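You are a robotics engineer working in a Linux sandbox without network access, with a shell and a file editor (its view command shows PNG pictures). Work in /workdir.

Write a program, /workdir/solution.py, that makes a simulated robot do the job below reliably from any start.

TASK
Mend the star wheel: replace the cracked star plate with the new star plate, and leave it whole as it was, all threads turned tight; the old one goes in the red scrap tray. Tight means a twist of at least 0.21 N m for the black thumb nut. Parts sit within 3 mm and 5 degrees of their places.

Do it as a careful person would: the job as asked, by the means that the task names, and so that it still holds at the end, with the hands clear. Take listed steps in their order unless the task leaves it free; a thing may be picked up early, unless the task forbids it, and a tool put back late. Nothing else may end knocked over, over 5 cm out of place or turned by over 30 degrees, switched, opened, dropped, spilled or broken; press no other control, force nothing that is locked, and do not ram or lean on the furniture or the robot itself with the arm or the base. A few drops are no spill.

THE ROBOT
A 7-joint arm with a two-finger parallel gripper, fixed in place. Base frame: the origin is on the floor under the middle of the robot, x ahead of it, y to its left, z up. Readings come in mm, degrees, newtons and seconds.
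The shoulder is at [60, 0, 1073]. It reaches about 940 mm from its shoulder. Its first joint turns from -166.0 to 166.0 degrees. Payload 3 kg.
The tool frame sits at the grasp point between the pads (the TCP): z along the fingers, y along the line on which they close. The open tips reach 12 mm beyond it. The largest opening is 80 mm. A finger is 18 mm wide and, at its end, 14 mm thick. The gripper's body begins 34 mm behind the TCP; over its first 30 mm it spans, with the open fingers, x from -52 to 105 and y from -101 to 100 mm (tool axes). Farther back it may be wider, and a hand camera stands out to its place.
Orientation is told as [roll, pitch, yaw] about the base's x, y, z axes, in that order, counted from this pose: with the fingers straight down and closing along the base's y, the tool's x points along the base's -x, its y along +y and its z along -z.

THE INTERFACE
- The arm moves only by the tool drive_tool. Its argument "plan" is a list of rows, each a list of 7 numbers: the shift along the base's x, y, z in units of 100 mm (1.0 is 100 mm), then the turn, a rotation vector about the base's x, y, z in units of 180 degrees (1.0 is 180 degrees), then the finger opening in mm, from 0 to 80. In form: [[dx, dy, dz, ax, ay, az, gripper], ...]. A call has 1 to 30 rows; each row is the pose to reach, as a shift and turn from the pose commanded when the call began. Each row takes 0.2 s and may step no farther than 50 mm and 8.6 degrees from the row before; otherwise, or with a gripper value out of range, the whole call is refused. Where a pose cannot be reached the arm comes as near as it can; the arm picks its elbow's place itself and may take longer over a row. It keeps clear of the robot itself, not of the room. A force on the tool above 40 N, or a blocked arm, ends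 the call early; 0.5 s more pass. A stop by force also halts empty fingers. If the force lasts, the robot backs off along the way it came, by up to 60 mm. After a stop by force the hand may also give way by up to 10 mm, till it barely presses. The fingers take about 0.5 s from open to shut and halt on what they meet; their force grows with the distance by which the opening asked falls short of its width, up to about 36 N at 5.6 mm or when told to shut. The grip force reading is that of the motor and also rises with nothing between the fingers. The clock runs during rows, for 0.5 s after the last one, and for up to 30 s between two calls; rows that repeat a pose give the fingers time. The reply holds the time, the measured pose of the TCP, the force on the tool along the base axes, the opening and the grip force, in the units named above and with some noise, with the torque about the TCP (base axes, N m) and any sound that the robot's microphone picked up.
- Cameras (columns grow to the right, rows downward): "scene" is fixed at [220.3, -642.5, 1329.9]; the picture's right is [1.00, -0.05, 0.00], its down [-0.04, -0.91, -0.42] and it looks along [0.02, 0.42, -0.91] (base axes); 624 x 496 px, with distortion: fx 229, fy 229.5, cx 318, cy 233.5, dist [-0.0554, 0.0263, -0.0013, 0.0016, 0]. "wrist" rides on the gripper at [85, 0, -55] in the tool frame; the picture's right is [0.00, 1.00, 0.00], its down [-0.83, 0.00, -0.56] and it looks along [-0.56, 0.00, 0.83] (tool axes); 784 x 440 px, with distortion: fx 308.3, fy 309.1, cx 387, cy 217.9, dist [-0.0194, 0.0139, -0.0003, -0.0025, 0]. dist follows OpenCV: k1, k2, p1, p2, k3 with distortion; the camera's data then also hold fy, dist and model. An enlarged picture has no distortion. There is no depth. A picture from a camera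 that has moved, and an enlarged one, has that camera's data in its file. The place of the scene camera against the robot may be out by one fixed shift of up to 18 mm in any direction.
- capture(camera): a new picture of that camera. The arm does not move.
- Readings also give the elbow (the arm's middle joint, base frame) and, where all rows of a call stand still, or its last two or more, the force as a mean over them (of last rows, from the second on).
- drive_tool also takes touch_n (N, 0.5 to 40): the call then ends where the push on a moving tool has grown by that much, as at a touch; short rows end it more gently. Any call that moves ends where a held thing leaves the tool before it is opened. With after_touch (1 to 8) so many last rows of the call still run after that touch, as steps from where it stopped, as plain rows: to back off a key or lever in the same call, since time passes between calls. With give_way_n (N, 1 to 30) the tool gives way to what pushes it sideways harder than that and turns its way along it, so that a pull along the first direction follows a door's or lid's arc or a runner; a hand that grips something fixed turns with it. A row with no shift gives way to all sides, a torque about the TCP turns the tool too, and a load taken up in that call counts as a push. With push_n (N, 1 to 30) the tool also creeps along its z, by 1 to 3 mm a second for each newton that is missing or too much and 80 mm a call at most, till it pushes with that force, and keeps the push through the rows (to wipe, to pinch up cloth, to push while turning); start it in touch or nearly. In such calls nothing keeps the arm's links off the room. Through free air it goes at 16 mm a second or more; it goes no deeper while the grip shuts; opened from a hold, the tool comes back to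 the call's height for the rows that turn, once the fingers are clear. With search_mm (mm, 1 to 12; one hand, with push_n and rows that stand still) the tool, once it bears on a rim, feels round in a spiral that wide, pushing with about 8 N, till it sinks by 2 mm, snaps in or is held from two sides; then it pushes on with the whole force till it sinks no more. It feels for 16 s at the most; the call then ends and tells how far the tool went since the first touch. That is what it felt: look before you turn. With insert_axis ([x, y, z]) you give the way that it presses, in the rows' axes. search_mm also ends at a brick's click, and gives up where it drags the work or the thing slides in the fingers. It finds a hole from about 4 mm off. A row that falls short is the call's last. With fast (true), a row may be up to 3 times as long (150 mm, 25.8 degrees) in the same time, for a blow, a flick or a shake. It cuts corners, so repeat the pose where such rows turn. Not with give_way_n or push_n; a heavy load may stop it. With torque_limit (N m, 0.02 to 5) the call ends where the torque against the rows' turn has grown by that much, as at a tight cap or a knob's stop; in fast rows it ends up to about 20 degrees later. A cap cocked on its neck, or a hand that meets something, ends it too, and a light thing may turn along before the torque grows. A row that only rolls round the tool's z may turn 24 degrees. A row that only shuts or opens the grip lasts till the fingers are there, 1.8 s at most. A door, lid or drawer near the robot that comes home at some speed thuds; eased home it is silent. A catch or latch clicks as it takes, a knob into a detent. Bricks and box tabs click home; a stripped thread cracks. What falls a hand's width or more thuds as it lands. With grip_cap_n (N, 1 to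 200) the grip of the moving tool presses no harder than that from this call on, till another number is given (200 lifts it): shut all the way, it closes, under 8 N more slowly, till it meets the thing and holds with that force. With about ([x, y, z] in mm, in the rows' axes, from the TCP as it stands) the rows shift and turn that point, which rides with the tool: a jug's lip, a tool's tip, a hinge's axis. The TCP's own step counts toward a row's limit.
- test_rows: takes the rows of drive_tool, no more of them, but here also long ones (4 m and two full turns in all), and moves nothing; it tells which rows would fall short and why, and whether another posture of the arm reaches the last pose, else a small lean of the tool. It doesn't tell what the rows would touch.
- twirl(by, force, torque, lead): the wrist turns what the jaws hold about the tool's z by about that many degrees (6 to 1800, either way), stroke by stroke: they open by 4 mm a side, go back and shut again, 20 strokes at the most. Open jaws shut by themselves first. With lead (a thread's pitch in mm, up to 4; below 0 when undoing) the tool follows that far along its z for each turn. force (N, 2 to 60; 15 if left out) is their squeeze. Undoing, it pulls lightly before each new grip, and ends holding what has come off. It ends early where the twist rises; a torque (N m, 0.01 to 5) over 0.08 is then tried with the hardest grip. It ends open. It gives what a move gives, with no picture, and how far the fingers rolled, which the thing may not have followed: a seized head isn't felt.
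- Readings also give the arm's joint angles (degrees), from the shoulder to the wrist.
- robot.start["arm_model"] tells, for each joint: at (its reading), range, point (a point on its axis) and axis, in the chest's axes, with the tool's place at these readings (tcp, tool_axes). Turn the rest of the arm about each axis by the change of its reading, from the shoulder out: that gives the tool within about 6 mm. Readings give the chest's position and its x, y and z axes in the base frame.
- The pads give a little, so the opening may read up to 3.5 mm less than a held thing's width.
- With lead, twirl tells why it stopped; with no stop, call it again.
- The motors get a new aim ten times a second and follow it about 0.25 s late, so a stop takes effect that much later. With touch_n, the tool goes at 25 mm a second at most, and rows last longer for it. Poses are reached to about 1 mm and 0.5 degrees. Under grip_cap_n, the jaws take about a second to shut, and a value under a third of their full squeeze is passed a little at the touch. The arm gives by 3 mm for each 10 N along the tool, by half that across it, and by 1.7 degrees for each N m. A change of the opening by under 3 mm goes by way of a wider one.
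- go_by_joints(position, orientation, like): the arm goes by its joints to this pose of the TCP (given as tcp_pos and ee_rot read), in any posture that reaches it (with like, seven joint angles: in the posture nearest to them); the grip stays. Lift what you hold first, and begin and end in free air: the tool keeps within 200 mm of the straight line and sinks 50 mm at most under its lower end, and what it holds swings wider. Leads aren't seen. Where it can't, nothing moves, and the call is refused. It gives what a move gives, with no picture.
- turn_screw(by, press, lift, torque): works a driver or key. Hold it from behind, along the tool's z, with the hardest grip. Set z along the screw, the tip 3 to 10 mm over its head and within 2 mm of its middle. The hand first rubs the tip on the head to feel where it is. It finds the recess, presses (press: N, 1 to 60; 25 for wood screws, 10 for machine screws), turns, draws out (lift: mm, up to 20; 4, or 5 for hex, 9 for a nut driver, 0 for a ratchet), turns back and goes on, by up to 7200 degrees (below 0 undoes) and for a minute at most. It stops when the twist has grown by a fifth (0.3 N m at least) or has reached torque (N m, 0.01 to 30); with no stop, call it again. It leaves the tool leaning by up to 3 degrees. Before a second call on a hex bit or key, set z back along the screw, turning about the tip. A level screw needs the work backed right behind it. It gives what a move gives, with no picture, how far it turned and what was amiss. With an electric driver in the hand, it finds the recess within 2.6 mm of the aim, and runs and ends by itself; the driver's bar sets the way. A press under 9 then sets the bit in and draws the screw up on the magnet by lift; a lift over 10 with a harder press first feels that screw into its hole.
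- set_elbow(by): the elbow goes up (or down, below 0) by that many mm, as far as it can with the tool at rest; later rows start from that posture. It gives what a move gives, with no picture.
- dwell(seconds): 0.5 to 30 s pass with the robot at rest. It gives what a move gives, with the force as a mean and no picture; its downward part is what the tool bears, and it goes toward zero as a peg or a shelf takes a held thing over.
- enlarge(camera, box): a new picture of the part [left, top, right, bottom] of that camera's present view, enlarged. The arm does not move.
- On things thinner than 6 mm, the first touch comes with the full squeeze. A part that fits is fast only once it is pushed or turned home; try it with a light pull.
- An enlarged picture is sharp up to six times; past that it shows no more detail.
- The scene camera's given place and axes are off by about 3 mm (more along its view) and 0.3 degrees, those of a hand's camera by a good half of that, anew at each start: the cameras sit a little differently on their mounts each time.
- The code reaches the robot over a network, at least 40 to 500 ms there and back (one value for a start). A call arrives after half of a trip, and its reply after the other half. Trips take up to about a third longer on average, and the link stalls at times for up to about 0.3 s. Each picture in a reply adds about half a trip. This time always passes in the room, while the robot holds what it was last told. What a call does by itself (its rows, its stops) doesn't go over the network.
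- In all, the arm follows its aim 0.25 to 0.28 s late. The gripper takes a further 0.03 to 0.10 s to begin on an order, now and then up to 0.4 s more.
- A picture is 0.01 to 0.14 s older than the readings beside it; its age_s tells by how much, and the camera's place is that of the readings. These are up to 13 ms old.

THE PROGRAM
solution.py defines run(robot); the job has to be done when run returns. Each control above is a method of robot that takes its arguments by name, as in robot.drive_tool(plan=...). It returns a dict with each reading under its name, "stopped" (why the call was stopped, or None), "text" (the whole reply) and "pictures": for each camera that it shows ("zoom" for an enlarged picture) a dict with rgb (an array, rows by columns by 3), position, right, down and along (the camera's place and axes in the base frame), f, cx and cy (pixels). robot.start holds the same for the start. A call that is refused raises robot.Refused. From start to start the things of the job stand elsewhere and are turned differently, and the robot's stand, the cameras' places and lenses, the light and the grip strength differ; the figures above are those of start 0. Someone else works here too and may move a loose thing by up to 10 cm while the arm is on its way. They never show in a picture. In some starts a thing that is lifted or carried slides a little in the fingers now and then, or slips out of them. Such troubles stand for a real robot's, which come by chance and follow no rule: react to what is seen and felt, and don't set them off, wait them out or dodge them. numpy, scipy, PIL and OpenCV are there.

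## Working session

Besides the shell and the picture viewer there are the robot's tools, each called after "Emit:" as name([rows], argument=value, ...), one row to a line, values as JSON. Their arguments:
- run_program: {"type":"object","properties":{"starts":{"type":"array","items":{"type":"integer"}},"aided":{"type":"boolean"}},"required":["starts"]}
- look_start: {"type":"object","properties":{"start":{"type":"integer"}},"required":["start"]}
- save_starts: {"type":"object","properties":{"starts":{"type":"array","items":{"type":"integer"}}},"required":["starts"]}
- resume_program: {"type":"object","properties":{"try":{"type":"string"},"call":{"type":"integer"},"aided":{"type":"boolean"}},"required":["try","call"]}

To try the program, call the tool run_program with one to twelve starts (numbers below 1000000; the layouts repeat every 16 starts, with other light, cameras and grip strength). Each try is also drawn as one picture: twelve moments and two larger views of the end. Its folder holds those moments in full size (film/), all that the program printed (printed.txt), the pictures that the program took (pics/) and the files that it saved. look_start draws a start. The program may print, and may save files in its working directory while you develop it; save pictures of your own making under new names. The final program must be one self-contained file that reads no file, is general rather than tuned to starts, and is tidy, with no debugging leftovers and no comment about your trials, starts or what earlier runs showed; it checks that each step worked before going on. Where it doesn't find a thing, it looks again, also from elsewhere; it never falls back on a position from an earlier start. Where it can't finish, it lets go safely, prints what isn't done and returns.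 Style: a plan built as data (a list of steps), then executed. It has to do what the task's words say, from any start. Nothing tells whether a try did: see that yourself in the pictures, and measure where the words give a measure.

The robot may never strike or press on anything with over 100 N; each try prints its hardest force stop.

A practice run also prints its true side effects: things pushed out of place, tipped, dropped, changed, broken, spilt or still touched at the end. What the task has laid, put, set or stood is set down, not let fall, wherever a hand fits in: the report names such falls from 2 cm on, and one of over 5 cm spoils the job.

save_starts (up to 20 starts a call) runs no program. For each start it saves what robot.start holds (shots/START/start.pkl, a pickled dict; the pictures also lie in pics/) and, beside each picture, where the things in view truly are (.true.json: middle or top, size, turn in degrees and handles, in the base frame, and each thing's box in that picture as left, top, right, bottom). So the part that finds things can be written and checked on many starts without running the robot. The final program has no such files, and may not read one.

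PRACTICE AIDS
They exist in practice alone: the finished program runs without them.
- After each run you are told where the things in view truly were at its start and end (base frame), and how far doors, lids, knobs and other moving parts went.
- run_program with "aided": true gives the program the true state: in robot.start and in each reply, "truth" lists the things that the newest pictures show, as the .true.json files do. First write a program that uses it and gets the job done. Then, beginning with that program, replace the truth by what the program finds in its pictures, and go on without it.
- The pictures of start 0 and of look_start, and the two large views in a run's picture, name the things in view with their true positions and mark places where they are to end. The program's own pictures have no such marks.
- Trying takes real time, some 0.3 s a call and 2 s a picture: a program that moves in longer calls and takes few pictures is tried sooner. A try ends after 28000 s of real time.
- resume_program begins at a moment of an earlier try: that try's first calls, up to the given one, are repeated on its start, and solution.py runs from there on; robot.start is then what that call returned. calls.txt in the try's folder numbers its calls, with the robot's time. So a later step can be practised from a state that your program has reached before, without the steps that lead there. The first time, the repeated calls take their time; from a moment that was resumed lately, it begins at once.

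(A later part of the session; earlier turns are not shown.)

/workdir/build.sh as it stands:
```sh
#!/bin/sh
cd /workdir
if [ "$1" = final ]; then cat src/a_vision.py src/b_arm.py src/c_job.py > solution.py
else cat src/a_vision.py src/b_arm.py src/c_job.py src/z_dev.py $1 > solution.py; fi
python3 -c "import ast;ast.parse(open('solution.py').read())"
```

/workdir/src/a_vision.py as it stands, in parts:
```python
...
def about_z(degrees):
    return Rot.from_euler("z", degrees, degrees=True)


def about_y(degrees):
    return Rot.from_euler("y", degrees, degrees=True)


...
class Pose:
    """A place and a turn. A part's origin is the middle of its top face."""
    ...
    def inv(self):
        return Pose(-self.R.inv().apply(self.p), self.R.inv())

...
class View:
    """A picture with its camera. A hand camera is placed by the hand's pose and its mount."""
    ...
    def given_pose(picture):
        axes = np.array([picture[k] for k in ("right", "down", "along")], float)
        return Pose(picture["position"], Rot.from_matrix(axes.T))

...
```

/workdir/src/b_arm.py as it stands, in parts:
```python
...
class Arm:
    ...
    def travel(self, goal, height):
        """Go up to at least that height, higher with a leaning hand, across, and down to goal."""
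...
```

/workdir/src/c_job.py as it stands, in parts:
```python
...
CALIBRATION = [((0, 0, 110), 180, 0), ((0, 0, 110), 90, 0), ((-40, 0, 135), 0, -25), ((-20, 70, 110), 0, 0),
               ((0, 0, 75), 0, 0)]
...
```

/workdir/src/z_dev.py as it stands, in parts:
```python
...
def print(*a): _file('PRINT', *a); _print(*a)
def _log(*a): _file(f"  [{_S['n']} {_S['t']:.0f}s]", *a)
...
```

Emit:
run_program(starts=[12,7,15], aided=true)

```text
start 12: the program ran to its end; ended at 561 s after 337 calls; force stops 0; side effects: none; picture: runs/017_start12/film.png
truly, at the start (base frame, mm): new star plate middle [382.0, 764.0, 763.0], turned -33.0 degrees; spacer middle [588.0, 588.0, 806.0], turned -45.0 degrees; spacer middle [526.0, 572.0, 806.0], turned -45.0 degrees; spacer middle [572.0, 527.0, 806.0], turned -45.0 degrees; white star plate middle [562.0, 562.0, 831.0], turned -45.0 degrees; black thumb nut middle [588.0, 588.0, 844.0], turned -45.0 degrees; black thumb nut middle [526.0, 572.0, 844.0], turned -45.0 degrees; black thumb nut middle [572.0, 527.0, 844.0], turned -45.0 degrees; cracked star plate middle [562.0, 562.0, 781.0], turned -45.0 degrees; red scrap tray top [749.0, 368.0, 744.0], turned -45.0 degrees
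truly, at the end (base frame, mm): new star plate middle [438.0, 676.0, 756.0], turned -39.0 degrees; spacer middle [526.0, 572.0, 806.0], turned -45.0 degrees; white star plate middle [562.0, 562.0, 831.0], turned -45.0 degrees; black thumb nut middle [588.0, 588.0, 844.0], turned -45.0 degrees; black thumb nut middle [526.0, 572.0, 844.0], turned -45.0 degrees; black thumb nut middle [572.0, 527.0, 844.0], turned -45.0 degrees; cracked star plate middle [562.0, 562.0, 781.0], turned -45.0 degrees; red scrap tray top [750.0, 368.0, 744.0], turned -45.0 degrees; leaflet middle [694.0, 881.0, 873.0], turned -47.0 degrees
drop 0 130 0: dropped on purpose
drop -110 60 20: dropped on purpose
drop -10 55 0: dropped on purpose
drop -25 -160 0: dropped on purpose
drop 0 200 0: dropped on purpose
drop 0 200 0: the fingers shut to 0.1 mm
drop 0 200 0: the fingers shut to 0.2 mm
drop 0 200 0: the fingers shut to 0.0 mm
drop 0 200 0: the fingers shut to 0.0 mm
drop 0 200 0: the fingers shut to 0.0 mm
Not done: drop 0 200 0; drop -100 -70 -20; drop -150 100 0

start 7: the program ran to its end; ended at 689 s after 390 calls; force stops 0; side effects: none; picture: runs/017_start7/film.png
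truly, at the start (base frame, mm): new star plate middle [693.0, -382.0, 763.0], turned -123.0 degrees; spacer middle [518.0, -588.0, 806.0], turned -135.0 degrees; spacer middle [456.0, -572.0, 806.0], turned -135.0 degrees; white star plate middle [491.0, -562.0, 831.0], turned -135.0 degrees; black thumb nut middle [518.0, -588.0, 844.0], turned -135.0 degrees; black thumb nut middle [501.0, -526.0, 844.0], turned -135.0 degrees; black thumb nut middle [456.0, -572.0, 844.0], turned -135.0 degrees; cracked star plate middle [491.0, -562.0, 781.0], turned -135.0 degrees; red scrap tray top [297.0, -750.0, 744.0], turned -135.0 degrees
truly, at the end (base frame, mm): new star plate middle [694.0, -383.0, 763.0], turned 106.0 degrees; spacer middle [518.0, -588.0, 806.0], turned -135.0 degrees; white star plate middle [491.0, -562.0, 831.0], turned -135.0 degrees; black thumb nut middle [518.0, -588.0, 844.0], turned -135.0 degrees; black thumb nut middle [501.0, -526.0, 844.0], turned -135.0 degrees; black thumb nut middle [456.0, -572.0, 844.0], turned -135.0 degrees; cracked star plate middle [491.0, -562.0, 781.0], turned -135.0 degrees; red scrap tray top [296.0, -751.0, 744.0], turned -134.0 degrees; leaflet middle [858.0, -605.0, 873.0], turned -147.0 degrees
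drop 0 130 0: dropped on purpose
drop -110 60 20: dropped on purpose
drop -10 55 0: dropped on purpose
drop -25 -160 0: dropped on purpose
drop 0 200 0: dropped on purpose
drop -100 -70 -20: dropped on purpose
drop -150 100 0: dropped on purpose
The wheel is mended.

start 15: the program ran to its end; ended at 736 s after 416 calls; force stops 0; side effects: none; picture: runs/017_start15/film.png
truly, at the start (base frame, mm): new star plate middle [240.0, 622.0, 763.0], turned -33.0 degrees; white star plate middle [421.0, 421.0, 831.0], turned -45.0 degrees; black thumb nut middle [447.0, 447.0, 844.0], turned -45.0 degrees; black thumb nut middle [385.0, 430.0, 844.0], turned -45.0 degrees; black thumb nut middle [430.0, 385.0, 844.0], turned -45.0 degrees; cracked star plate middle [421.0, 421.0, 781.0], turned -45.0 degrees; red scrap tray top [608.0, 226.0, 744.0], turned -45.0 degrees
truly, at the end (base frame, mm): new star plate middle [241.0, 623.0, 763.0], turned -45.0 degrees; spacer middle [447.0, 447.0, 806.0], turned -45.0 degrees; spacer middle [385.0, 430.0, 806.0], turned -45.0 degrees; white star plate middle [421.0, 421.0, 831.0], turned -45.0 degrees; black thumb nut middle [447.0, 447.0, 844.0], turned -45.0 degrees; black thumb nut middle [385.0, 430.0, 844.0], turned -45.0 degrees; black thumb nut middle [430.0, 385.0, 844.0], turned -45.0 degrees; cracked star plate middle [421.0, 421.0, 781.0], turned -45.0 degrees; red scrap tray top [608.0, 226.0, 744.0], turned -45.0 degrees; leaflet middle [455.0, 781.0, 873.0], turned -55.0 degrees
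drop 0 130 0: dropped on purpose
drop -110 60 20: dropped on purpose
drop -10 55 0: dropped on purpose
drop -10 55 0: it slipped out of the fingers
drop -25 -160 0: dropped on purpose
drop 0 200 0: dropped on purpose
drop -100 -70 -20: dropped on purpose
drop -150 100 0: dropped on purpose
The wheel is mended.
```

```bash
cd /workdir; sed -n 1,12p runs/017_start12/log.txt | cut -c1-170; awk '/^== drop/{p=1} p' runs/017_start12/log.txt | grep -v "regard\|down:\|TOUCH" | cut -c1-190 | head -90
```

```text
== survey
  [18 27s] wheel [562.3 562.5 834.1] r[ 0.   0.  45.4] mount [-85.5  -2.3  52. ] r[107.7 108.2  33.7] share 0.76
  [18 27s] done; cpu 1.3 new[17, 270, -66] spacer[36, 0, -8] white[-1, 0, 2] nut[36, 0, 18] nut[-19, 32, 18] nut[-18, -32, 18] cracked[-1, 0, -48] tray[-7, -270, -66] lea
== locate_tray
  [20 30s] tray [  -4.1 -269.4  -68. ] r[0.  0.  0.6] in view 0.98 | true tray[-7, -270, -66]
  [22 33s] tray [  -6.2 -267.2  -68. ] r[0.  0.  0.6] in view 1.00 | true tray[-7, -270, -66]
  [22 33s] done; cpu 1.6 new[17, 270, -66] white[-1, 0, 2] nut[36, 0, 18] nut[-19, 32, 18] nut[-18, -32, 18] cracked[-1, 0, -48] tray[-7, -270, -66]
== locate new plate
  [24 38s] candidates new plate ['[ 14.1 271.9 -68.2] r[ 0.3  0.1 12. ]']
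  [26 42s] confirm new plate OK 0.93 [ 15.9 270.3 -68.8] r[ 0.2  0.2 12.1] off [ 2.4  0.1 -0.6] | true new[17, 270, -66]
  [26 42s] done; cpu 0.6 new[17, 270, -66] spacer[36, 0, -8] spacer[-19, 32, -8] white[-1, 0, 2] nut[36, 0, 18] nut[-19, 32, 18] nut[-18, -32, 18] cracked[-1, 0, -48] lea
== drop 0 130 0
== drop 0 130 0
  [28 43s] confirm new plate OK 0.94 [ 16.  270.3 -68.6] r[ 0.3  0.1 12.1] off [0.1 0.1 0.2] | true new[17, 270, -66]
  [31 47s] confirm new plate OK 0.90 [ 16.7 269.8 -68.4] r[ 0.3  0.2 12.1] off [0.8 0.1 0.2] | true new[17, 270, -66]
  [34 54s] hold new plate w 34.2 [67.3  0.  -3. ] r[ 0.  -0.2 -0.1]
PRINT drop 0 130 0: dropped on purpose
  [44 70s] confirm new plate NO 0.00 [  4.5 130.4  66.9] r[ 0.2  0.3 -0.3] off [ 2.1  0.2 -0.7] | true new[9, 148, -33]tilt35
  [44 70s] candidates new plate []
  [46 72s] candidates new plate ['[ 10.3 151.8 -37.8] r[-34.2   5.1   2.6]']
  [48 80s] confirm new plate OK 0.87 [  9.5 151.1 -36.4] r[-34.2   5.2   2.5] off [ 0.  -1.1  1.4] | true new[9, 148, -33]tilt35
  [52 87s] confirm new plate OK 0.82 [  9.7 149.8 -35.8] r[-33.8   5.4   2.4] off [ 1.1 -0.8  0.6] | true new[9, 148, -33]tilt35
  [55 93s] hold new plate w 34.1 [66.8  0.8 -3.7] r[-0.1  0.1  0.3]
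  [77 123s] confirm new plate OK 0.92 [ 15.3 271.6 -68.5] r[ 0.2  0.2 -0.1] off [-1.1  0.3  0.3] | true new[16, 271, -66]
  [77 123s] done; cpu 9.3 new[16, 271, -66] spacer[36, 0, -8] spacer[-19, 32, -8] white[-1, 0, 2] nut[36, 0, 18] nut[-19, 32, 18] nut[-18, -32, 18] cracked[-1, 0, -48] leaflet[319, 130, 171]
== drop -110 60 20
  [79 125s] confirm new plate OK 0.93 [ 15.5 271.1 -68.6] r[ 0.3  0.2 -0.2] off [ 0.5 -0.3 -0. ] | true new[16, 271, -66]
  [82 129s] confirm new plate OK 0.90 [ 16.1 271.  -68.3] r[ 0.3  0.2 -0.2] off [0.5 0.3 0.3] | true new[16, 271, -66]
  [86 136s] hold new plate w 34.2 [67.1 -0.4 -2.4] r[-0.  0. -0.]
PRINT drop -110 60 20: dropped on purpose
  [96 151s] confirm new plate NO 0.00 [-107.    59.    71.4] r[ 1.2 -0.7 81.8] off [ 0.5 -0.4 -0.3] | true new[-148, 83, -79]tilt3
  [96 151s] candidates new plate []
  [98 154s] candidates new plate ['[-149.5   83.6  -82.8] r[-1.8 -3.  40.8]']
  [100 162s] confirm new plate OK 0.92 [-149.2   82.6  -82.2] r[-1.7 -3.  40.9] off [ 0.9 -0.5  0.6] | true new[-148, 83, -79]tilt3
  [103 167s] confirm new plate OK 0.86 [-148.6   82.4  -81.1] r[-1.6 -2.8 40.9] off [0.6 0.3 1.1] | true new[-148, 83, -79]tilt3
  [106 173s] hold new plate w 33.8 [67.4 -0.4 -4.1] r[-0.3 -0.5 -0.1]
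  [122 201s] confirm new plate OK 0.91 [ 15.3 270.7 -68.6] r[0.3 0.2 0.1] off [-0.6  0.1  0.2] | true new[16, 271, -66]
  [122 201s] done; cpu 8.9 new[16, 271, -66] spacer[36, 0, -8] spacer[-19, 32, -8] white[-1, 0, 2] nut[36, 0, 18] nut[-19, 32, 18] nut[-18, -32, 18] cracked[-1, 0, -48] leaflet[319, 130, 171
== drop -10 55 0
  [124 202s] confirm new plate OK 0.92 [ 15.3 270.9 -68.3] r[0.4 0.2 0.1] off [-0.2  0.1  0.3] | true new[16, 271, -66]
  [127 206s] confirm new plate OK 0.91 [ 15.7 270.6 -68.3] r[0.3 0.1 0. ] off [0.5 0.1 0. ] | true new[16, 271, -66]
  [133 216s] hold new plate w 34.2 [66.8  0.2 -2.9] r[0.2 0.  0. ]
PRINT drop -10 55 0: dropped on purpose
  [143 230s] confirm new plate NO 0.00 [-12.1  57.1  68.4] r[-1.  -0.4 59.6] off [-0.2 -0.4  0.1] | true new[-47, 142, -79]tilt3
  [143 230s] candidates new plate []
  [145 233s] candidates new plate ['[-47.9 142.9 -81. ] r[-2.3 -1.2  3. ]']
  [147 241s] confirm new plate OK 0.90 [-47.6 142.3 -81.6] r[-2.8 -1.4  3.1] off [ 0.6 -0.2 -0.6] | true new[-47, 142, -79]tilt3
  [151 251s] confirm new plate OK 0.86 [-46.8 142.  -80.7] r[-3.2 -1.9  3.1] off [0.8 0.3 0.9] | true new[-47, 142, -79]tilt3
  [155 259s] hold new plate w 34.3 [66.8 -0.7 -4. ] r[ -0.1   0.  119.8]
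  [178 300s] confirm new plate OK 0.92 [ 14.  269.7 -68.8] r[  0.3  -0.1 121.3] off [-1.1 -1.6  0.1] | true new[14, 270, -66]
  [178 300s] done; cpu 8.7 new[14, 270, -66] spacer[36, 0, -8] spacer[-19, 32, -8] white[-1, 0, 2] nut[36, 0, 18] nut[-19, 32, 18] nut[-18, -32, 18] cracked[-1, 0, -48] leaflet[319, 130, 171
== drop -25 -160 0
  [180 302s] confirm new plate OK 0.93 [ 13.6 269.6 -68.6] r[  0.4  -0.2 121.4] off [-0.2 -0.3  0.1] | true new[14, 270, -66]
  [183 306s] confirm new plate OK 0.89 [ 14.7 269.7 -67.9] r[  0.3  -0.3 121.2] off [0.7 0.9 0.7] | true new[14, 270, -66]
  [188 314s] hold new plate w 34.3 [67.2 -0.9 -2.9] r[  0.4  -0.2 119.7]
PRINT drop -25 -160 0: dropped on purpose
  [198 332s] confirm new plate NO 0.00 [ -21.1 -160.3   67.1] r[-0.2  0.2 60.2] off [-0.7  0.1  0.4] | true new[-17, -166, -57]tilt16
  [198 332s] candidates new plate []
  [200 335s] candidates new plate ['[ -17.8 -166.   -59.9] r[16.5  0.7 -4.3]']
  [202 342s] confirm new plate OK 0.95 [ -17.7 -167.   -58.2] r[16.5  0.8 -4.3] off [ 0.7 -0.6  1.7] | true new[-17, -166, -57]tilt16
  [206 348s] confirm new plate OK 0.91 [ -16.9 -166.2  -58.4] r[16.5  0.4 -4.3] off [ 0.   1.1 -0.2] | true new[-17, -166, -57]tilt16
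  [210 355s] hold new plate w 33.9 [67.1  0.1 -2.7] r[-0.  -0.2  0. ]
  [231 385s] confirm new plate OK 0.91 [ 15.9 270.9 -68.5] r[0.3 0.1 0.2] off [-0.3 -0.2  0.3] | true new[16, 271, -66]
  [231 385s] done; cpu 6.2 new[16, 271, -66] spacer[36, 0, -8] spacer[-19, 32, -8] white[-1, 0, 2] nut[36, 0, 18] nut[-19, 32, 18] nut[-18, -32, 18] cracked[-1, 0, -48] leaflet[319, 130, 171
== drop 0 200 0
  [233 387s] confirm new plate OK 0.91 [ 15.8 271.  -68.3] r[0.3 0.2 0.2] off [-0.1 -0.   0.3] | true new[16, 271, -66]
  [236 391s] confirm new plate OK 0.89 [ 16.6 271.1 -68. ] r[0.3 0.1 0.2] off [0.5 0.6 0.3] | true new[16, 271, -66]
  [241 399s] hold new plate w 33.7 [67.2 -0.4 -3.5] r[ 0.2 -0.  -0. ]
  [247 407s] drive_tool at [-70.  202.3  69.8] r[ 0.  -0.5  0.3] F [0.0, 0.7, 0.8] T [-0.04, 0.0, 0.0] w 50.2   ['heard: thud']
PRINT drop 0 200 0: dropped on purpose
  [251 412s] confirm new plate NO 0.00 [ -1.  201.3  66.6] r[ 0.5 -0.5 -0.8] off [ 1.5  0.  -0.2] | true new[-6, 168, -73]tilt7
  [251 412s] candidates new plate []
  [253 414s] candidates new plate ['[ -6.7 168.6 -75.8] r[ 7.4 -1.2  5.8]']
  [255 423s] confirm new plate OK 0.94 [ -6.7 167.9 -75.6] r[ 7.5 -1.2  5.8] off [ 0.5 -0.4  0.3] | true new[-6, 168, -73]tilt7
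  [260 434s] confirm new plate OK 0.87 [ -6.1 167.6 -75.2] r[ 7.2 -1.9  5.9] off [0.6 0.3 0.3] | true new[-6, 168, -73]tilt7
PRINT drop 0 200 0: the fingers shut to 0.1 mm
  [273 452s] confirm new plate OK 0.92 [ -6.8 167.2 -75.8] r[ 7.4 -1.3  5.8] off [ 0.4 -0.5 -0.3] | true new[-6, 168, -73]tilt7
  [277 460s] confirm new plate OK 0.86 [ -5.9 168.2 -74.4] r[ 7.1 -2.   5.9] off [-0.1  1.3  1.4] | true new[-6, 168, -73]tilt7
PRINT drop 0 200 0: the fingers shut to 0.2 mm
  [290 480s] confirm new plate OK 0.92 [ -6.6 167.1 -75.3] r[ 7.4 -1.2  5.8] off [0.2 0.  0.5] | true new[-6, 168, -73]tilt7
  [294 489s] confirm new plate OK 0.88 [ -6.3 167.9 -75.1] r[ 7.1 -1.9  5.8] off [-0.4  0.8  0.2] | true new[-6, 168, -73]tilt7
PRINT drop 0 200 0: the fingers shut to 0.0 mm
  [307 509s] confirm new plate OK 0.91 [ -6.5 166.8 -75.6] r[ 7.3 -1.2  5.8] off [ 0.3 -0.2 -0.3] | true new[-6, 168, -73]tilt7
  [311 518s] confirm new plate OK 0.88 [ -6.  166.5 -75.1] r[ 7.2 -1.9  5.8] off [0.5 0.2 0.5] | true new[-6, 168, -73]tilt7
PRINT drop 0 200 0: the fingers shut to 0.0 mm
  [324 536s] confirm new plate OK 0.92 [ -6.4 167.6 -75.6] r[ 7.4 -1.3  5.8] off [-0.5  0.7  0. ] | true new[-6, 168, -73]tilt7
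  [328 545s] confirm new plate OK 0.95 [ -6.2 168.1 -75.3] r[ 7.1 -1.9  5.9] off [-0.2  0.4  0.3] | true new[-6, 168, -73]tilt7
PRINT drop 0 200 0: the fingers shut to 0.0 mm
  [334 555s] done; cpu 7.3 new[-6, 168, -73]tilt7 white[-1, 0, 2] nut[36, 0, 18] nut[-19, 32, 18] nut[-18, -32, 18] cracked[-1, 0, -48] leaflet[319, 130, 171]
PRINT Not done: drop 0 200 0; drop -100 -70 -20; drop -150 100 0
```

View /workdir/runs/017_start12/film.png

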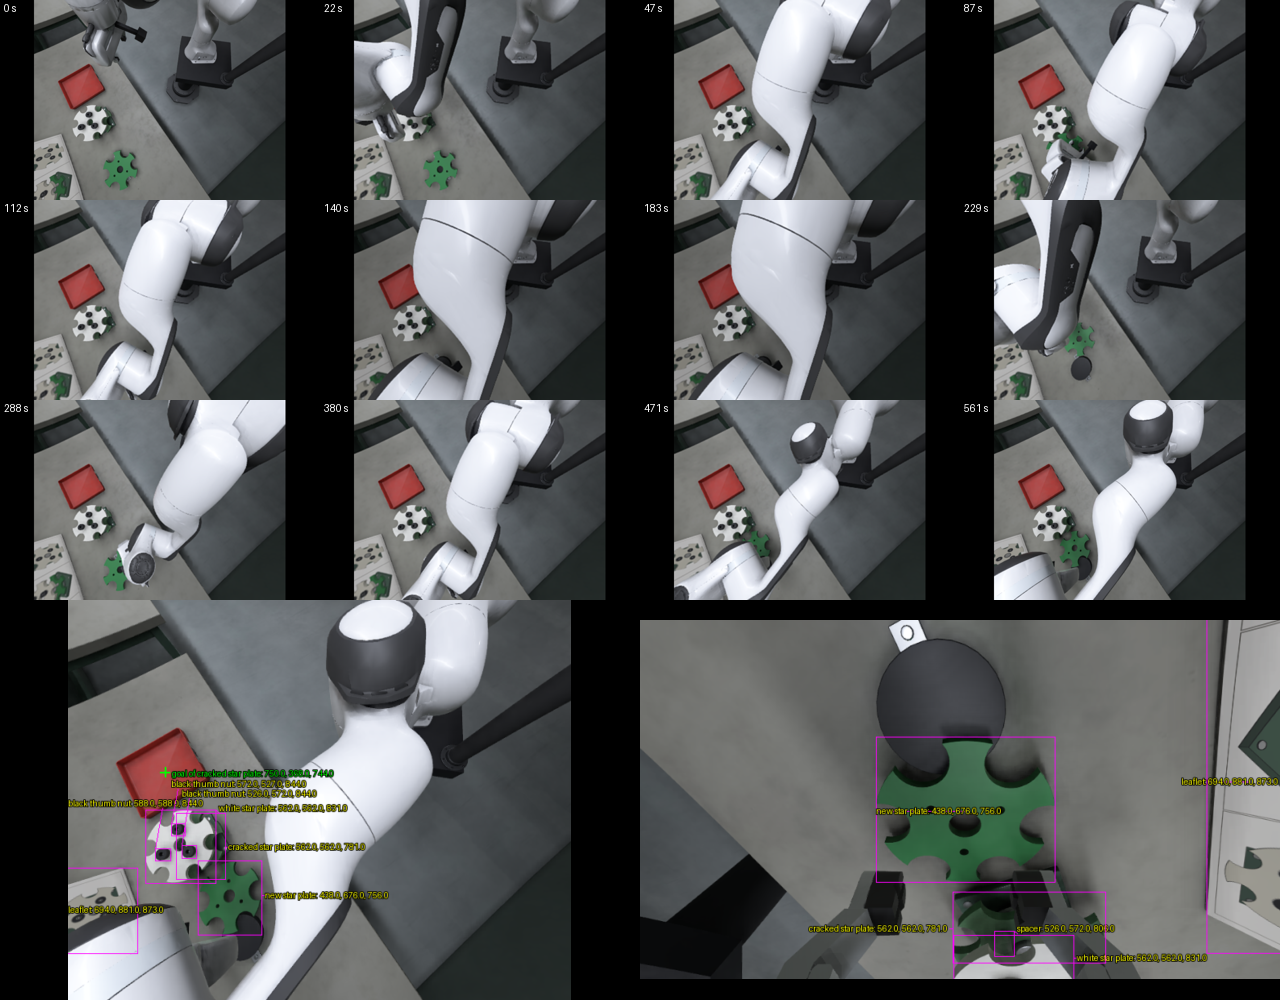

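```bash
cd /workdir; awk '/^== drop 0 200/{p=1} p' runs/017_start12/log.txt | cut -c1-220 | sed -n 8,22p; for s in 7 15; do grep -h "PRINT\|TOUCH\|candidates new plate \['\|hold\|wheel" runs/017_start$s/log.txt | cut -c1-150 | grep -v "dropped" | grep -v "at \[ *-5[0-9.]* *27" | head -40; done; ls runs/017_start12/pics | grep wrist.png | tail -12 | tr '\n' ' '
```

```text
PRINT drop 0 200 0: dropped on purpose
  [251 412s] confirm new plate NO 0.00 [ -1.  201.3  66.6] r[ 0.5 -0.5 -0.8] off [ 1.5  0.  -0.2] | true new[-6, 168, -73]tilt7
  [251 412s] candidates new plate []
  [253 414s] candidates new plate ['[ -6.7 168.6 -75.8] r[ 7.4 -1.2  5.8]']
  [255 423s] confirm new plate OK 0.94 [ -6.7 167.9 -75.6] r[ 7.5 -1.2  5.8] off [ 0.5 -0.4  0.3] | true new[-6, 168, -73]tilt7
  [260 434s] confirm new plate OK 0.87 [ -6.1 167.6 -75.2] r[ 7.2 -1.9  5.9] off [0.6 0.3 0.3] | true new[-6, 168, -73]tilt7
PRINT drop 0 200 0: the fingers shut to 0.1 mm
  [273 452s] confirm new plate OK 0.92 [ -6.8 167.2 -75.8] r[ 7.4 -1.3  5.8] off [ 0.4 -0.5 -0.3] | true new[-6, 168, -73]tilt7
  [277 460s] confirm new plate OK 0.86 [ -5.9 168.2 -74.4] r[ 7.1 -2.   5.9] off [-0.1  1.3  1.4] | true new[-6, 168, -73]tilt7
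PRINT drop 0 200 0: the fingers shut to 0.2 mm
  [290 480s] confirm new plate OK 0.92 [ -6.6 167.1 -75.3] r[ 7.4 -1.2  5.8] off [0.2 0.  0.5] | true new[-6, 168, -73]tilt7
  [294 489s] confirm new plate OK 0.88 [ -6.3 167.9 -75.1] r[ 7.1 -1.9  5.8] off [-0.4  0.8  0.2] | true new[-6, 168, -73]tilt7
PRINT drop 0 200 0: the fingers shut to 0.0 mm
  [307 509s] confirm new plate OK 0.91 [ -6.5 166.8 -75.6] r[ 7.3 -1.2  5.8] off [ 0.3 -0.2 -0.3] | true new[-6, 168, -73]tilt7
  [311 518s] confirm new plate OK 0.88 [ -6.  166.5 -75.1] r[ 7.2 -1.9  5.8] off [0.5 0.2 0.5] | true new[-6, 168, -73]tilt7
  [18 28s] wheel [ 491.5 -562.5  835.8] r[  0.    0.  -44.9] mount [-86.6  -3.2  53. ] r[107.4 108.   34.1] share 0.82
  [25 40s] candidates new plate ['[ 16.5 270.4 -67.6] r[ -0.3  -0.3 131.9]']
  [37 60s] hold new plate w 33.7 [66.7 -0.4 -2.5] r[  0.1  -0.2 119.8]
  [49 82s] candidates new plate ['[  0.3 139.6 -35. ] r[-24.8  41.5 114.2]']
  [61 109s] hold new plate w 34.2 [67.4  0.2 -3.2] r[  0.1  -0.1 120. ]
  [77 134s] drive_tool at [-51.2 269.5 -64.6] r[ 0.1 -0.2  0.2] F [1.0, 0.2, 0.5] T [0.07, -0.01, -0.02] w 34.0  stopped in row 9: TOUCH 
  [92 157s] hold new plate w 34.0 [66.9 -0.4 -3.3] r[ -0.1   0.1 119.6]
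  [104 177s] candidates new plate ['[-143.3   93.3  -86.9] r[ -0.7  -0.3 141.3]']
  [115 200s] hold new plate w 33.9 [66.6  0.4 -3.3] r[ -0.   -0.1 120. ]
  [142 242s] hold new plate w 34.0 [66.9 -0.2 -2.8] r[ -0.1  -0.  120. ]
  [154 264s] candidates new plate ['[-46.  147.6 -80.1] r[ -3.9   2.7 123.9]']
  [165 289s] hold new plate w 34.1 [67.1  1.1 -2.5] r[   0.6    0.  -119.8]
  [200 347s] hold new plate w 33.9 [67.2  0.3 -3.2] r[   0.2    0.  -119.9]
  [212 369s] candidates new plate ['[ -27.6 -163.4  -57.4] r[  0.1  -0.5 120.5]']
  [223 395s] hold new plate w 34.0 [67.9  0.5 -2.6] r[-0.  -0.2  0.3]
  [251 439s] hold new plate w 34.0 [67.5  0.3 -2.9] r[ 0.1 -0.4 -0.1]
  [263 456s] candidates new plate ['[ -3.4 166.4 -74.8] r[  3.4  -8.7 119.1]']
  [273 480s] hold new plate w 34.0 [67.3 -0.1 -2.9] r[   0.     0.1 -120.2]
  [301 527s] hold new plate w 34.1 [67.5 -0.3 -3.2] r[  -0.1   -0.2 -120.2]
  [313 548s] candidates new plate ['[-118.5  -76.3  -38.5] r[ -5.  -40.8  94.5]']
  [322 571s] hold new plate w 34.0 [67.1 -0.4 -3. ] r[  0.1  -0.1 119.9]
  [335 593s] drive_tool at [-50.4 269.5 -64.4] r[0.7 0.5 0.5] F [0.7, 1.0, -0.8] T [0.08, 0.09, -0.02] w 33.9  stopped in row 8: TOUCH 
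  [351 617s] hold new plate w 33.8 [67.3 -0.1 -3.6] r[ -0.1   0.  119.8]
  [363 639s] candidates new plate ['[-147.5   98.2  -85.8] r[ -0.2  -0.4 120.1]']
  [374 662s] hold new plate w 34.0 [66.4  0.  -2.4] r[ -0.3  -0.3 120.1]
PRINT The wheel is mended.
  [18 27s] wheel [420.7 420.9 836.1] r[ 0.   0.  44.9] mount [-83.5  -0.2  55.5] r[107.7 107.6  33.5] share 0.8
  [24 38s] candidates new plate ['[ 15.9 270.1 -67.8] r[-0.1 -0.  12. ]']
  [37 59s] hold new plate w 34.1 [66.7  0.1 -2.6] r[ 0.  -0.   0.1]
  [52 82s] candidates new plate ['[ 30.8 150.2 -75.4] r[6.2 1.7 3.9]']
  [62 110s] hold new plate w 33.9 [67.  -0.6 -2.4] r[ -0.3  -0.4 119.8]
  [80 143s] drive_tool at [-53.8 269.2 -63.8] r[-0.5 -9.1 -0.1] F [-1.2, -0.3, 1.5] T [-0.07, 0.04, -0.02] w 33.9  stopped in row 9: TOUCH 
  [98 168s] hold new plate w 34.3 [67.2  0.1 -3.2] r[  0.1  -0.1 120. ]
  [110 190s] candidates new plate ['[-149.9   75.4  -85.7] r[-0.  -0.2  4.1]']
  [119 209s] hold new plate w 34.1 [67.1  0.9 -3.6] r[ 0.2 -0.1  0.2]
  [133 231s] drive_tool at [-51.3 268.7 -63.7] r[-0.2 -0.   0.4] F [-0.1, 0.0, 0.5] T [-0.04, 0.07, 0.01] w 34.1  stopped in row 9: TOUCH 
  [149 254s] hold new plate w 34.1 [66.8  0.7 -2.8] r[-0.3 -0.1  0. ]
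  [161 272s] candidates new plate ['[-48.6 141.9 -60.5] r[-15.9  -8.    7.3]']
  [173 296s] hold new plate w 34.2 [67.5  0.1 -3.4] r[-0.3  0.   0.3]
PRINT drop -10 55 0: it slipped out of the fingers
  [183 312s] candidates new plate ['[-119.4  111.1  -85.1] r[ 0.  -0.1 -5.9]']
  [192 333s] hold new plate w 34.1 [66.8 -0.1 -3.5] r[ 0.3 -0.  -0.2]
  [205 353s] drive_tool at [-51.4 268.6 -64.3] r[-0.1  0.  -0. ] F [-0.2, 0.0, 0.1] T [0.06, 0.06, -0.02] w 34.1  stopped in row 9: TOUCH 
  [218 373s] hold new plate w 34.2 [66.9  0.3 -3.2] r[-0.2 -0.3  0.1]
  [230 392s] candidates new plate ['[ -24.6 -144.8  -61.4] r[-16.4  -0.3  -1. ]']
  [242 419s] hold new plate w 34.0 [67.9 -0.5 -2.6] r[  -0.3    0.3 -120. ]
  [256 445s] drive_tool at [-54.6 269.8 -64.6] r[ -1.1 -14.    0.3] F [0.0, -0.6, 0.7] T [0.01, 0.03, -0.02] w 34.2  stopped in row 9: TOUCH 
  [272 469s] hold new plate w 34.3 [67.3 -0.5 -3.3] r[   0.     0.1 -120. ]
  [284 491s] candidates new plate ['[ -5.4 171.  -74.5] r[ 7.7 -1.1  0.1]']
  [295 520s] hold new plate w 33.9 [67.2  0.1 -3. ] r[  0.1  -0.1 120.3]
  [309 546s] drive_tool at [-51.9 269.3 -63.8] r[-0.3  0.1 -0.4] F [-0.6, 0.6, 0.6] T [0.1, 0.0, -0.02] w 34.0  stopped in row 10: TOUCH 
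  [322 566s] hold new plate w 34.3 [67.2 -0.  -3.1] r[  0.   -0.4 119.8]
  [336 594s] candidates new plate ['[-121.5  -79.6  -38.1] r[ 26.5 -24.3 -22.4]']
  [348 621s] hold new plate w 33.9 [67.  -1.1 -2.8] r[ 0.   0.  -0.3]
  [364 647s] drive_tool at [-52.7 269.  -64.3] r[-0.3 -0.8 -0. ] F [0.2, -0.6, -0.2] T [-0.08, 0.07, -0.01] w 33.9  stopped in row 9: TOUCH 
  [377 668s] hold new plate w 34.0 [67.  -0.6 -3.2] r[-0.   0.3  0.2]
  [389 686s] candidates new plate ['[-148.8  102.7  -86.4] r[ 0.1 -0.3  0.1]']
  [400 708s] hold new plate w 34.1 [67.3  0.3 -3.5] r[ 0.2 -0.2  0.2]
  [411 728s] drive_tool at [-51.8 269.6 -63.4] r[-0.2  0.1  0.1] F [0.1, -0.7, 0.0] T [0.02, 0.06, 0.0] w 34.2  stopped in row 9: TOUCH 
PRINT The wheel is mended.
289_wrist.png 291_wrist.png 294_wrist.png 299_wrist.png 313_wrist.png 317_wrist.png 331_wrist.png 335_wrist.png 349_wrist.png 353_wrist.png 367_wrist.png 371_wrist.png 
```

```bash
cd /workdir; cat > tmp/nutoff.py <<'E'
import re,glob,sys,collections
import numpy as np
ST=37*np.array([[np.cos(a),np.sin(a)] for a in np.radians([0,120,240])])
for f in sorted(glob.glob('/workdir/runs/'+sys.argv[1]+'/log.txt')):
    step=''; out=[]
    for l in open(f):
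        if l.startswith('=='): step=l; first=True
        m=re.search(r'confirm (nut|spacer) (\d) OK ([\d.]+) \[(.*?)\]',l)
        if m and first and ('tighten' in step or 'lay_aside' in step):
            first=False; p=np.array(m[4].split(),float); d=p[:2]-ST[int(m[2])-1]; out.append(f"{m[1][0]}{d[0]:+.1f},{d[1]:+.1f}")
    print(f.split('/')[-2],*out)
E
python3 tmp/nutoff.py '01[56]*'; grep -h " wheel " runs/01[567]*/log.txt | sed 's/.*wheel/wheel/' | cut -c1-110
```

```text
015_start0 n-0.1,-0.2 n-0.4,+0.1 n-0.4,-0.3 s-0.2,-0.2 s+0.1,-0.0 s-0.4,+0.3 n-0.4,-0.2 n-0.5,-0.0 n-0.4,-0.2
015_start1 n+0.2,-0.2 n+1.4,-0.7 n-0.5,-0.1 s+0.8,-0.4 s+0.5,-0.6 s-0.1,-0.8 n-0.2,-0.4 n-0.0,-1.0 n-0.6,-0.1
015_start13 n+0.6,-0.9 n-0.1,-0.5 n+0.1,-0.7 s-0.2,-0.4 s+0.3,+0.2 s-0.7,+0.5 n-0.2,-0.7 n+0.3,-0.8 n-0.4,-0.2
015_start14 n-0.4,-0.5 n-0.5,-0.7 n-0.1,-0.7 s-0.5,-0.1 s-0.3,-0.7 s-0.5,+0.0 n+0.1,-0.4 n-0.5,-0.4 n+0.1,+0.2
016_start10 n-0.1,-0.6 n-0.5,-0.6 n-0.5,-0.7 s+0.6,-1.2 s+0.7,-0.9 s+1.0,-0.7
016_start11 n-0.6,-0.8 n-0.8,-0.8 n-0.8,-1.0
016_start12 n+0.9,-0.2 n-0.4,-0.4 n+0.0,-0.4 s+0.0,-0.3 s+0.3,-0.2 s+0.5,+0.7
016_start15 n-0.4,-1.5 n+0.1,-0.3 n-1.4,-1.1 s-0.3,-1.0 s-0.2,-0.4 s-1.5,-0.8
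016_start2 n-1.4,+0.4 n-0.9,+0.2 n+0.4,+0.8 s-0.2,+1.1 s+0.1,+0.6 s+0.0,+0.8 n-1.0,+0.1 n-0.7,+0.2 n-0.4,+0.5
016_start3 n-0.3,-0.4 n-0.1,-0.9 n-0.1,-1.0
016_start4 n+0.5,-0.7 n-0.0,-0.8 n-0.6,-1.0 s+0.2,-0.5 s+0.8,-1.6 s-0.4,-0.6 n-0.4,-1.1 n+1.1,-1.1
016_start5 n-0.8,-0.8 n-0.2,-1.0 n+0.0,-1.5 s-0.9,-1.3 s+0.2,-1.1 s+0.7,-1.2 n-0.7,-0.5 n-1.0,-1.0 n+0.2,-0.4
016_start6 n+0.3,-0.6 n-0.2,-0.7 n+0.8,-0.8 s+1.0,-0.6 s+0.3,-0.6 s+0.4,-0.4 n+0.1,-0.4 n-0.1,-0.9 n-0.5,+0.6
016_start7
016_start8 n-0.2,-0.1 n-0.8,-0.1 n-0.5,+0.0 s+0.0,-0.1 s-0.3,+0.1 s-0.4,+0.1 n-0.1,+0.0 n-0.3,-0.3 n-0.4,+0.2
016_start9 n-0.5,-0.3 n-0.0,-0.3 n-1.1,-0.2 s+0.0,-1.3 s-0.2,+0.4 s-0.6,+0.2 n-1.1,-0.3 n-0.8,+0.2 n-1.0,+0.0
wheel [ 491.4 -562.2  835.4] r[  0.   0. -45.] mount [-88.1   0.9  57. ] r[107.8 107.7  33.4] share 0.86
wheel is mended.
wheel [562.1 562.3 835.7] r[ 0.   0.  45.4] mount [-85.8  -1.1  54.5] r[107.7 108.2  33.9] share 0.83
wheel is mended.
wheel [420.6 420.9 835.5] r[ 0.   0.  45.5] mount [-83.    0.3  52.4] r[107.3 108.2  33.4] share 0.86
wheel is mended.
wheel [795.2  49.9 834.5] r[ 0.   0.  -0.1] mount [-83.1  -1.6  51.9] r[108.  108.   33.7] share 0.75
wheel is mended.
wheel [562.  562.2 837. ] r[ 0.   0.  44.9] mount [-84.8  -2.1  55.8] r[107.9 107.7  33.5] share 0.73
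wheel [561.8 562.9 834.9] r[ 0.   0.  44.8] mount [-85.7   0.5  52.6] r[107.8 107.6  33.7] share 0.78
wheel [561.9 562.4 835.8] r[ 0.  0. 45.] mount [-85.7  -1.5  53.3] r[107.8 107.7  33.8] share 0.79
wheel [420.8 421.  835.9] r[ 0.   0.  46.3] mount [-83.2  -1.3  55.3] r[106.5 108.9  33.5] share 0.73
wheel [562.3 561.9 833.9] r[ 0.   0.  44.6] mount [-86.6  -0.9  54.3] r[108.3 107.5  33.5] share 0.8
wheel is mended.
wheel [562.3 562.2 834.8] r[ 0.   0.  45.4] mount [-85.5  -1.8  56. ] r[107.6 108.4  33.8] share 0.8
wheel [562.2 562.4 835.3] r[ 0.   0.  45.6] mount [-87.1  -1.5  59.5] r[107.5 108.7  33.6] share 0.8
wheel [562.  562.6 836.1] r[ 0.   0.  45.3] mount [-84.3  -0.4  55.3] r[107.5 108.3  33.8] share 0.7
wheel is mended.
wheel [561.9 562.2 837.7] r[ 0.  0. 45.] mount [-82.1   0.2  54.7] r[108.  107.9  33.5] share 0.74
wheel is mended.
wheel [ 491.4 -562.3  835.9] r[  0.    0.  -44.9] mount [-85.8  -3.2  53.8] r[107.6 108.2  33.9] share 0.78
wheel [420.6 420.6 836.9] r[ 0.  0. 45.] mount [-86.1   0.6  56.7] r[107.7 107.6  33.1] share 0.83
wheel is mended.
wheel [703.8 279.3 836.3] r[ 0.   0.  45.6] mount [-85.3   0.9  55.8] r[107.4 108.1  33.8] share 0.76
wheel is mended.
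wheel [562.3 562.5 834.1] r[ 0.   0.  45.4] mount [-85.5  -2.3  52. ] r[107.7 108.2  33.7] share 0.76
wheel [420.7 420.9 836.1] r[ 0.   0.  44.9] mount [-83.5  -0.2  55.5] r[107.7 107.6  33.5] share 0.8
wheel is mended.
wheel [ 491.5 -562.5  835.8] r[  0.    0.  -44.9] mount [-86.6  -3.2  53. ] r[107.4 108.   34.1] share 0.82
wheel is mended.
```

```bash
cd /workdir; cat > tmp/cal.py <<'E'


import pickle
def caltest(j):
    arm = j.arm; out = []
    for rep in range(3):
        for place, yaw, pitch in [((-190, 0, 190), 0, 0)] + CALIBRATION:
            j.travel(j.wheel * Pose(place, about_z(yaw) * about_y(pitch)))
            p0 = arm.pose; rec = [(p0.p, p0.R.as_rotvec())]; txt = ''
            for k in range(2):
                r = j.robot.capture(camera="wrist")
                P = Pose(r["tcp_pos"], Rot.from_euler("xyz", r["ee_rot"], degrees=True))
                rec.append((P.p, P.R.as_rotvec(), r["pictures"]["wrist"]))
                txt += f" | {(P.p - p0.p).round(1)} {(P.R * p0.R.inv()).as_rotvec(degrees=True).round(2)}"
                if k == 0: j.robot.dwell(seconds=1.0)
            _log('cal', place, txt); out.append(rec)
    pickle.dump(out, open('cal.pkl', 'wb'))
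PLAN = PLAN[:1] + [(caltest,)]
E
./build.sh tmp/cal.py
```

```text
(no output)
```

Emit:
run_program(starts=[12,15,6], aided=true)

```text
start 12: the program ran to its end; ended at 31 s after 20 calls; force stops 0; side effects: none; picture: runs/018_start12/film.png
truly, at the start (base frame, mm): new star plate middle [382.0, 764.0, 763.0], turned -33.0 degrees; spacer middle [588.0, 588.0, 806.0], turned -45.0 degrees; spacer middle [526.0, 572.0, 806.0], turned -45.0 degrees; spacer middle [572.0, 527.0, 806.0], turned -45.0 degrees; white star plate middle [562.0, 562.0, 831.0], turned -45.0 degrees; black thumb nut middle [588.0, 588.0, 844.0], turned -45.0 degrees; black thumb nut middle [526.0, 572.0, 844.0], turned -45.0 degrees; black thumb nut middle [572.0, 527.0, 844.0], turned -45.0 degrees; cracked star plate middle [562.0, 562.0, 781.0], turned -45.0 degrees; red scrap tray top [749.0, 368.0, 744.0], turned -45.0 degrees
truly, at the end (base frame, mm): new star plate middle [382.0, 764.0, 763.0], turned -33.0 degrees; spacer middle [588.0, 588.0, 806.0], turned -45.0 degrees; spacer middle [526.0, 572.0, 806.0], turned -45.0 degrees; spacer middle [572.0, 527.0, 806.0], turned -45.0 degrees; white star plate middle [562.0, 562.0, 831.0], turned -45.0 degrees; black thumb nut middle [588.0, 588.0, 844.0], turned -45.0 degrees; black thumb nut middle [526.0, 572.0, 844.0], turned -45.0 degrees; black thumb nut middle [572.0, 527.0, 844.0], turned -45.0 degrees; cracked star plate middle [562.0, 562.0, 781.0], turned -45.0 degrees; red scrap tray top [749.0, 368.0, 744.0], turned -45.0 degrees; scrap tray middle [749.0, 368.0, 754.0], turned -45.0 degrees
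Traceback (most recent call last):
  File "solution.py", line 1153, in run
    try: _run(_R(robot))
         ~~~~^^^^^^^^^^^
  File "solution.py", line 1063, in run
    if not job.do(*step):
           ~~~~~~^^^^^^^
  File "solution.py", line 1146, in _do2
    r = _do(j, step, *names)
  File "solution.py", line 1031, in do
    step(self, *names)
    ~~~~^^^^^^^^^^^^^^
  File "solution.py", line 1166, in caltest
    P = Pose(r["tcp_pos"], Rot.from_euler("xyz", r["ee_rot"], degrees=True))
             ~^^^^^^^^^^^
KeyError: 'tcp_pos'
Traceback (most recent call last):
  File "solution.py", line 1153, in run
    try: _run(_R(robot))
         ~~~~^^^^^^^^^^^
  File "solution.py", line 1063, in run
    if not job.do(*step):
           ~~~~~~^^^^^^^
  File "solution.py", line 1146, in _do2
    r = _do(j, step, *names)
  File "solution.py", line 1031, in do
    step(self, *names)
    ~~~~^^^^^^^^^^^^^^
  File "solution.py", line 1166, in caltest
    P = Pose(r["tcp_pos"], Rot.from_euler("xyz", r["ee_rot"], degrees=True))
             ~^^^^^^^^^^^
KeyError: 'tcp_pos'

start 15: the program ran to its end; ended at 32 s after 20 calls; force stops 0; side effects: none; picture: runs/018_start15/film.png
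truly, at the start (base frame, mm): new star plate middle [240.0, 622.0, 763.0], turned -33.0 degrees; white star plate middle [421.0, 421.0, 831.0], turned -45.0 degrees; black thumb nut middle [447.0, 447.0, 844.0], turned -45.0 degrees; black thumb nut middle [385.0, 430.0, 844.0], turned -45.0 degrees; black thumb nut middle [430.0, 385.0, 844.0], turned -45.0 degrees; cracked star plate middle [421.0, 421.0, 781.0], turned -45.0 degrees; red scrap tray top [608.0, 226.0, 744.0], turned -45.0 degrees
truly, at the end (base frame, mm): new star plate middle [240.0, 622.0, 763.0], turned -33.0 degrees; spacer middle [447.0, 447.0, 806.0], turned -45.0 degrees; spacer middle [385.0, 430.0, 806.0], turned -45.0 degrees; spacer middle [430.0, 385.0, 806.0], turned -45.0 degrees; white star plate middle [421.0, 421.0, 831.0], turned -45.0 degrees; black thumb nut middle [447.0, 447.0, 844.0], turned -45.0 degrees; black thumb nut middle [385.0, 430.0, 844.0], turned -45.0 degrees; black thumb nut middle [430.0, 385.0, 844.0], turned -45.0 degrees; cracked star plate middle [421.0, 421.0, 781.0], turned -45.0 degrees; red scrap tray top [608.0, 226.0, 744.0], turned -45.0 degrees; scrap tray middle [608.0, 226.0, 754.0], turned -45.0 degrees
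Traceback (most recent call last):
  File "solution.py", line 1153, in run
    try: _run(_R(robot))
         ~~~~^^^^^^^^^^^
  File "solution.py", line 1063, in run
    if not job.do(*step):
           ~~~~~~^^^^^^^
  File "solution.py", line 1146, in _do2
    r = _do(j, step, *names)
  File "solution.py", line 1031, in do
    step(self, *names)
    ~~~~^^^^^^^^^^^^^^
  File "solution.py", line 1166, in caltest
    P = Pose(r["tcp_pos"], Rot.from_euler("xyz", r["ee_rot"], degrees=True))
             ~^^^^^^^^^^^
KeyError: 'tcp_pos'
Traceback (most recent call last):
  File "solution.py", line 1153, in run
    try: _run(_R(robot))
         ~~~~^^^^^^^^^^^
  File "solution.py", line 1063, in run
    if not job.do(*step):
           ~~~~~~^^^^^^^
  File "solution.py", line 1146, in _do2
    r = _do(j, step, *names)
  File "solution.py", line 1031, in do
    step(self, *names)
    ~~~~^^^^^^^^^^^^^^
  File "solution.py", line 1166, in caltest
    P = Pose(r["tcp_pos"], Rot.from_euler("xyz", r["ee_rot"], degrees=True))
             ~^^^^^^^^^^^
KeyError: 'tcp_pos'

start 6: the program ran to its end; ended at 29 s after 20 calls; force stops 0; side effects: none; picture: runs/018_start6/film.png
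truly, at the start (base frame, mm): new star plate middle [382.0, 764.0, 763.0], turned -33.0 degrees; spacer middle [588.0, 588.0, 806.0], turned -45.0 degrees; spacer middle [526.0, 572.0, 806.0], turned -45.0 degrees; white star plate middle [562.0, 562.0, 831.0], turned -45.0 degrees; black thumb nut middle [588.0, 588.0, 844.0], turned -45.0 degrees; black thumb nut middle [526.0, 572.0, 844.0], turned -45.0 degrees; black thumb nut middle [572.0, 526.0, 844.0], turned -45.0 degrees; cracked star plate middle [562.0, 562.0, 781.0], turned -45.0 degrees; red scrap tray top [750.0, 368.0, 744.0], turned -45.0 degrees
truly, at the end (base frame, mm): new star plate middle [382.0, 764.0, 763.0], turned -33.0 degrees; spacer middle [588.0, 588.0, 806.0], turned -45.0 degrees; spacer middle [526.0, 572.0, 806.0], turned -45.0 degrees; spacer middle [572.0, 526.0, 806.0], turned -45.0 degrees; white star plate middle [562.0, 562.0, 831.0], turned -45.0 degrees; black thumb nut middle [588.0, 588.0, 844.0], turned -45.0 degrees; black thumb nut middle [526.0, 572.0, 844.0], turned -45.0 degrees; black thumb nut middle [572.0, 526.0, 844.0], turned -45.0 degrees; cracked star plate middle [562.0, 562.0, 781.0], turned -45.0 degrees; red scrap tray top [750.0, 368.0, 744.0], turned -45.0 degrees; scrap tray middle [750.0, 368.0, 754.0], turned -45.0 degrees
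Traceback (most recent call last):
  File "solution.py", line 1153, in run
    try: _run(_R(robot))
         ~~~~^^^^^^^^^^^
  File "solution.py", line 1063, in run
    if not job.do(*step):
           ~~~~~~^^^^^^^
  File "solution.py", line 1146, in _do2
    r = _do(j, step, *names)
  File "solution.py", line 1031, in do
    step(self, *names)
    ~~~~^^^^^^^^^^^^^^
  File "solution.py", line 1166, in caltest
    P = Pose(r["tcp_pos"], Rot.from_euler("xyz", r["ee_rot"], degrees=True))
             ~^^^^^^^^^^^
KeyError: 'tcp_pos'
Traceback (most recent call last):
  File "solution.py", line 1153, in run
    try: _run(_R(robot))
         ~~~~^^^^^^^^^^^
  File "solution.py", line 1063, in run
    if not job.do(*step):
           ~~~~~~^^^^^^^
  File "solution.py", line 1146, in _do2
    r = _do(j, step, *names)
  File "solution.py", line 1031, in do
    step(self, *names)
    ~~~~^^^^^^^^^^^^^^
  File "solution.py", line 1166, in caltest
    P = Pose(r["tcp_pos"], Rot.from_euler("xyz", r["ee_rot"], degrees=True))
             ~^^^^^^^^^^^
KeyError: 'tcp_pos'
```

```bash
cd /workdir; python3 - <<'E'
s=open('tmp/cal.py').read()
s=s.replace('''P = Pose(r["tcp_pos"], Rot.from_euler("xyz", r["ee_rot"], degrees=True))''','''P = View.given_pose(r["pictures"]["wrist"]) * nom.inv()''').replace("arm = j.arm; out = []","arm = j.arm; out = []; nom = arm.home.inv() * View.given_pose(j.robot.start['pictures']['wrist'])")
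s=s.replace("pickle.dump(out,","pickle.dump((out, nom.p, nom.R.as_rotvec()),")
open('tmp/cal.py','w').write(s)
E
./build.sh tmp/cal.py
```

```text
(no output)
```

Emit:
run_program(starts=[12,15])

```text
start 12: the program ran to its end; ended at 140 s after 99 calls; force stops 0; side effects: none; picture: runs/019_start12/film.png
truly, at the start (base frame, mm): new star plate middle [382.0, 764.0, 763.0], turned -33.0 degrees; spacer middle [588.0, 588.0, 806.0], turned -45.0 degrees; spacer middle [526.0, 572.0, 806.0], turned -45.0 degrees; spacer middle [572.0, 527.0, 806.0], turned -45.0 degrees; white star plate middle [562.0, 562.0, 831.0], turned -45.0 degrees; black thumb nut middle [588.0, 588.0, 844.0], turned -45.0 degrees; black thumb nut middle [526.0, 572.0, 844.0], turned -45.0 degrees; black thumb nut middle [572.0, 527.0, 844.0], turned -45.0 degrees; cracked star plate middle [562.0, 562.0, 781.0], turned -45.0 degrees; red scrap tray top [749.0, 368.0, 744.0], turned -45.0 degrees
truly, at the end (base frame, mm): new star plate middle [382.0, 764.0, 763.0], turned -33.0 degrees; spacer middle [588.0, 588.0, 806.0], turned -45.0 degrees; white star plate middle [562.0, 562.0, 831.0], turned -45.0 degrees; black thumb nut middle [588.0, 588.0, 844.0], turned -45.0 degrees; black thumb nut middle [526.0, 572.0, 844.0], turned -45.0 degrees; black thumb nut middle [572.0, 527.0, 844.0], turned -45.0 degrees; cracked star plate middle [562.0, 562.0, 781.0], turned -45.0 degrees; red scrap tray top [749.0, 368.0, 744.0], turned -45.0 degrees; scrap tray middle [749.0, 368.0, 754.0], turned -45.0 degrees; leaflet middle [694.0, 881.0, 873.0], turned -47.0 degrees
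The wheel is mended.

start 15: the program ran to its end; ended at 152 s after 99 calls; force stops 0; side effects: none; picture: runs/019_start15/film.png
truly, at the start (base frame, mm): new star plate middle [240.0, 622.0, 763.0], turned -33.0 degrees; white star plate middle [421.0, 421.0, 831.0], turned -45.0 degrees; black thumb nut middle [447.0, 447.0, 844.0], turned -45.0 degrees; black thumb nut middle [385.0, 430.0, 844.0], turned -45.0 degrees; black thumb nut middle [430.0, 385.0, 844.0], turned -45.0 degrees; cracked star plate middle [421.0, 421.0, 781.0], turned -45.0 degrees; red scrap tray top [608.0, 226.0, 744.0], turned -45.0 degrees
truly, at the end (base frame, mm): new star plate middle [240.0, 622.0, 763.0], turned -33.0 degrees; spacer middle [447.0, 447.0, 806.0], turned -45.0 degrees; white star plate middle [421.0, 421.0, 831.0], turned -45.0 degrees; black thumb nut middle [447.0, 447.0, 844.0], turned -45.0 degrees; black thumb nut middle [385.0, 430.0, 844.0], turned -45.0 degrees; black thumb nut middle [430.0, 385.0, 844.0], turned -45.0 degrees; cracked star plate middle [421.0, 421.0, 781.0], turned -45.0 degrees; red scrap tray top [608.0, 226.0, 744.0], turned -45.0 degrees; scrap tray middle [608.0, 226.0, 754.0], turned -45.0 degrees; leaflet middle [455.0, 781.0, 873.0], turned -55.0 degrees
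The wheel is mended.
```

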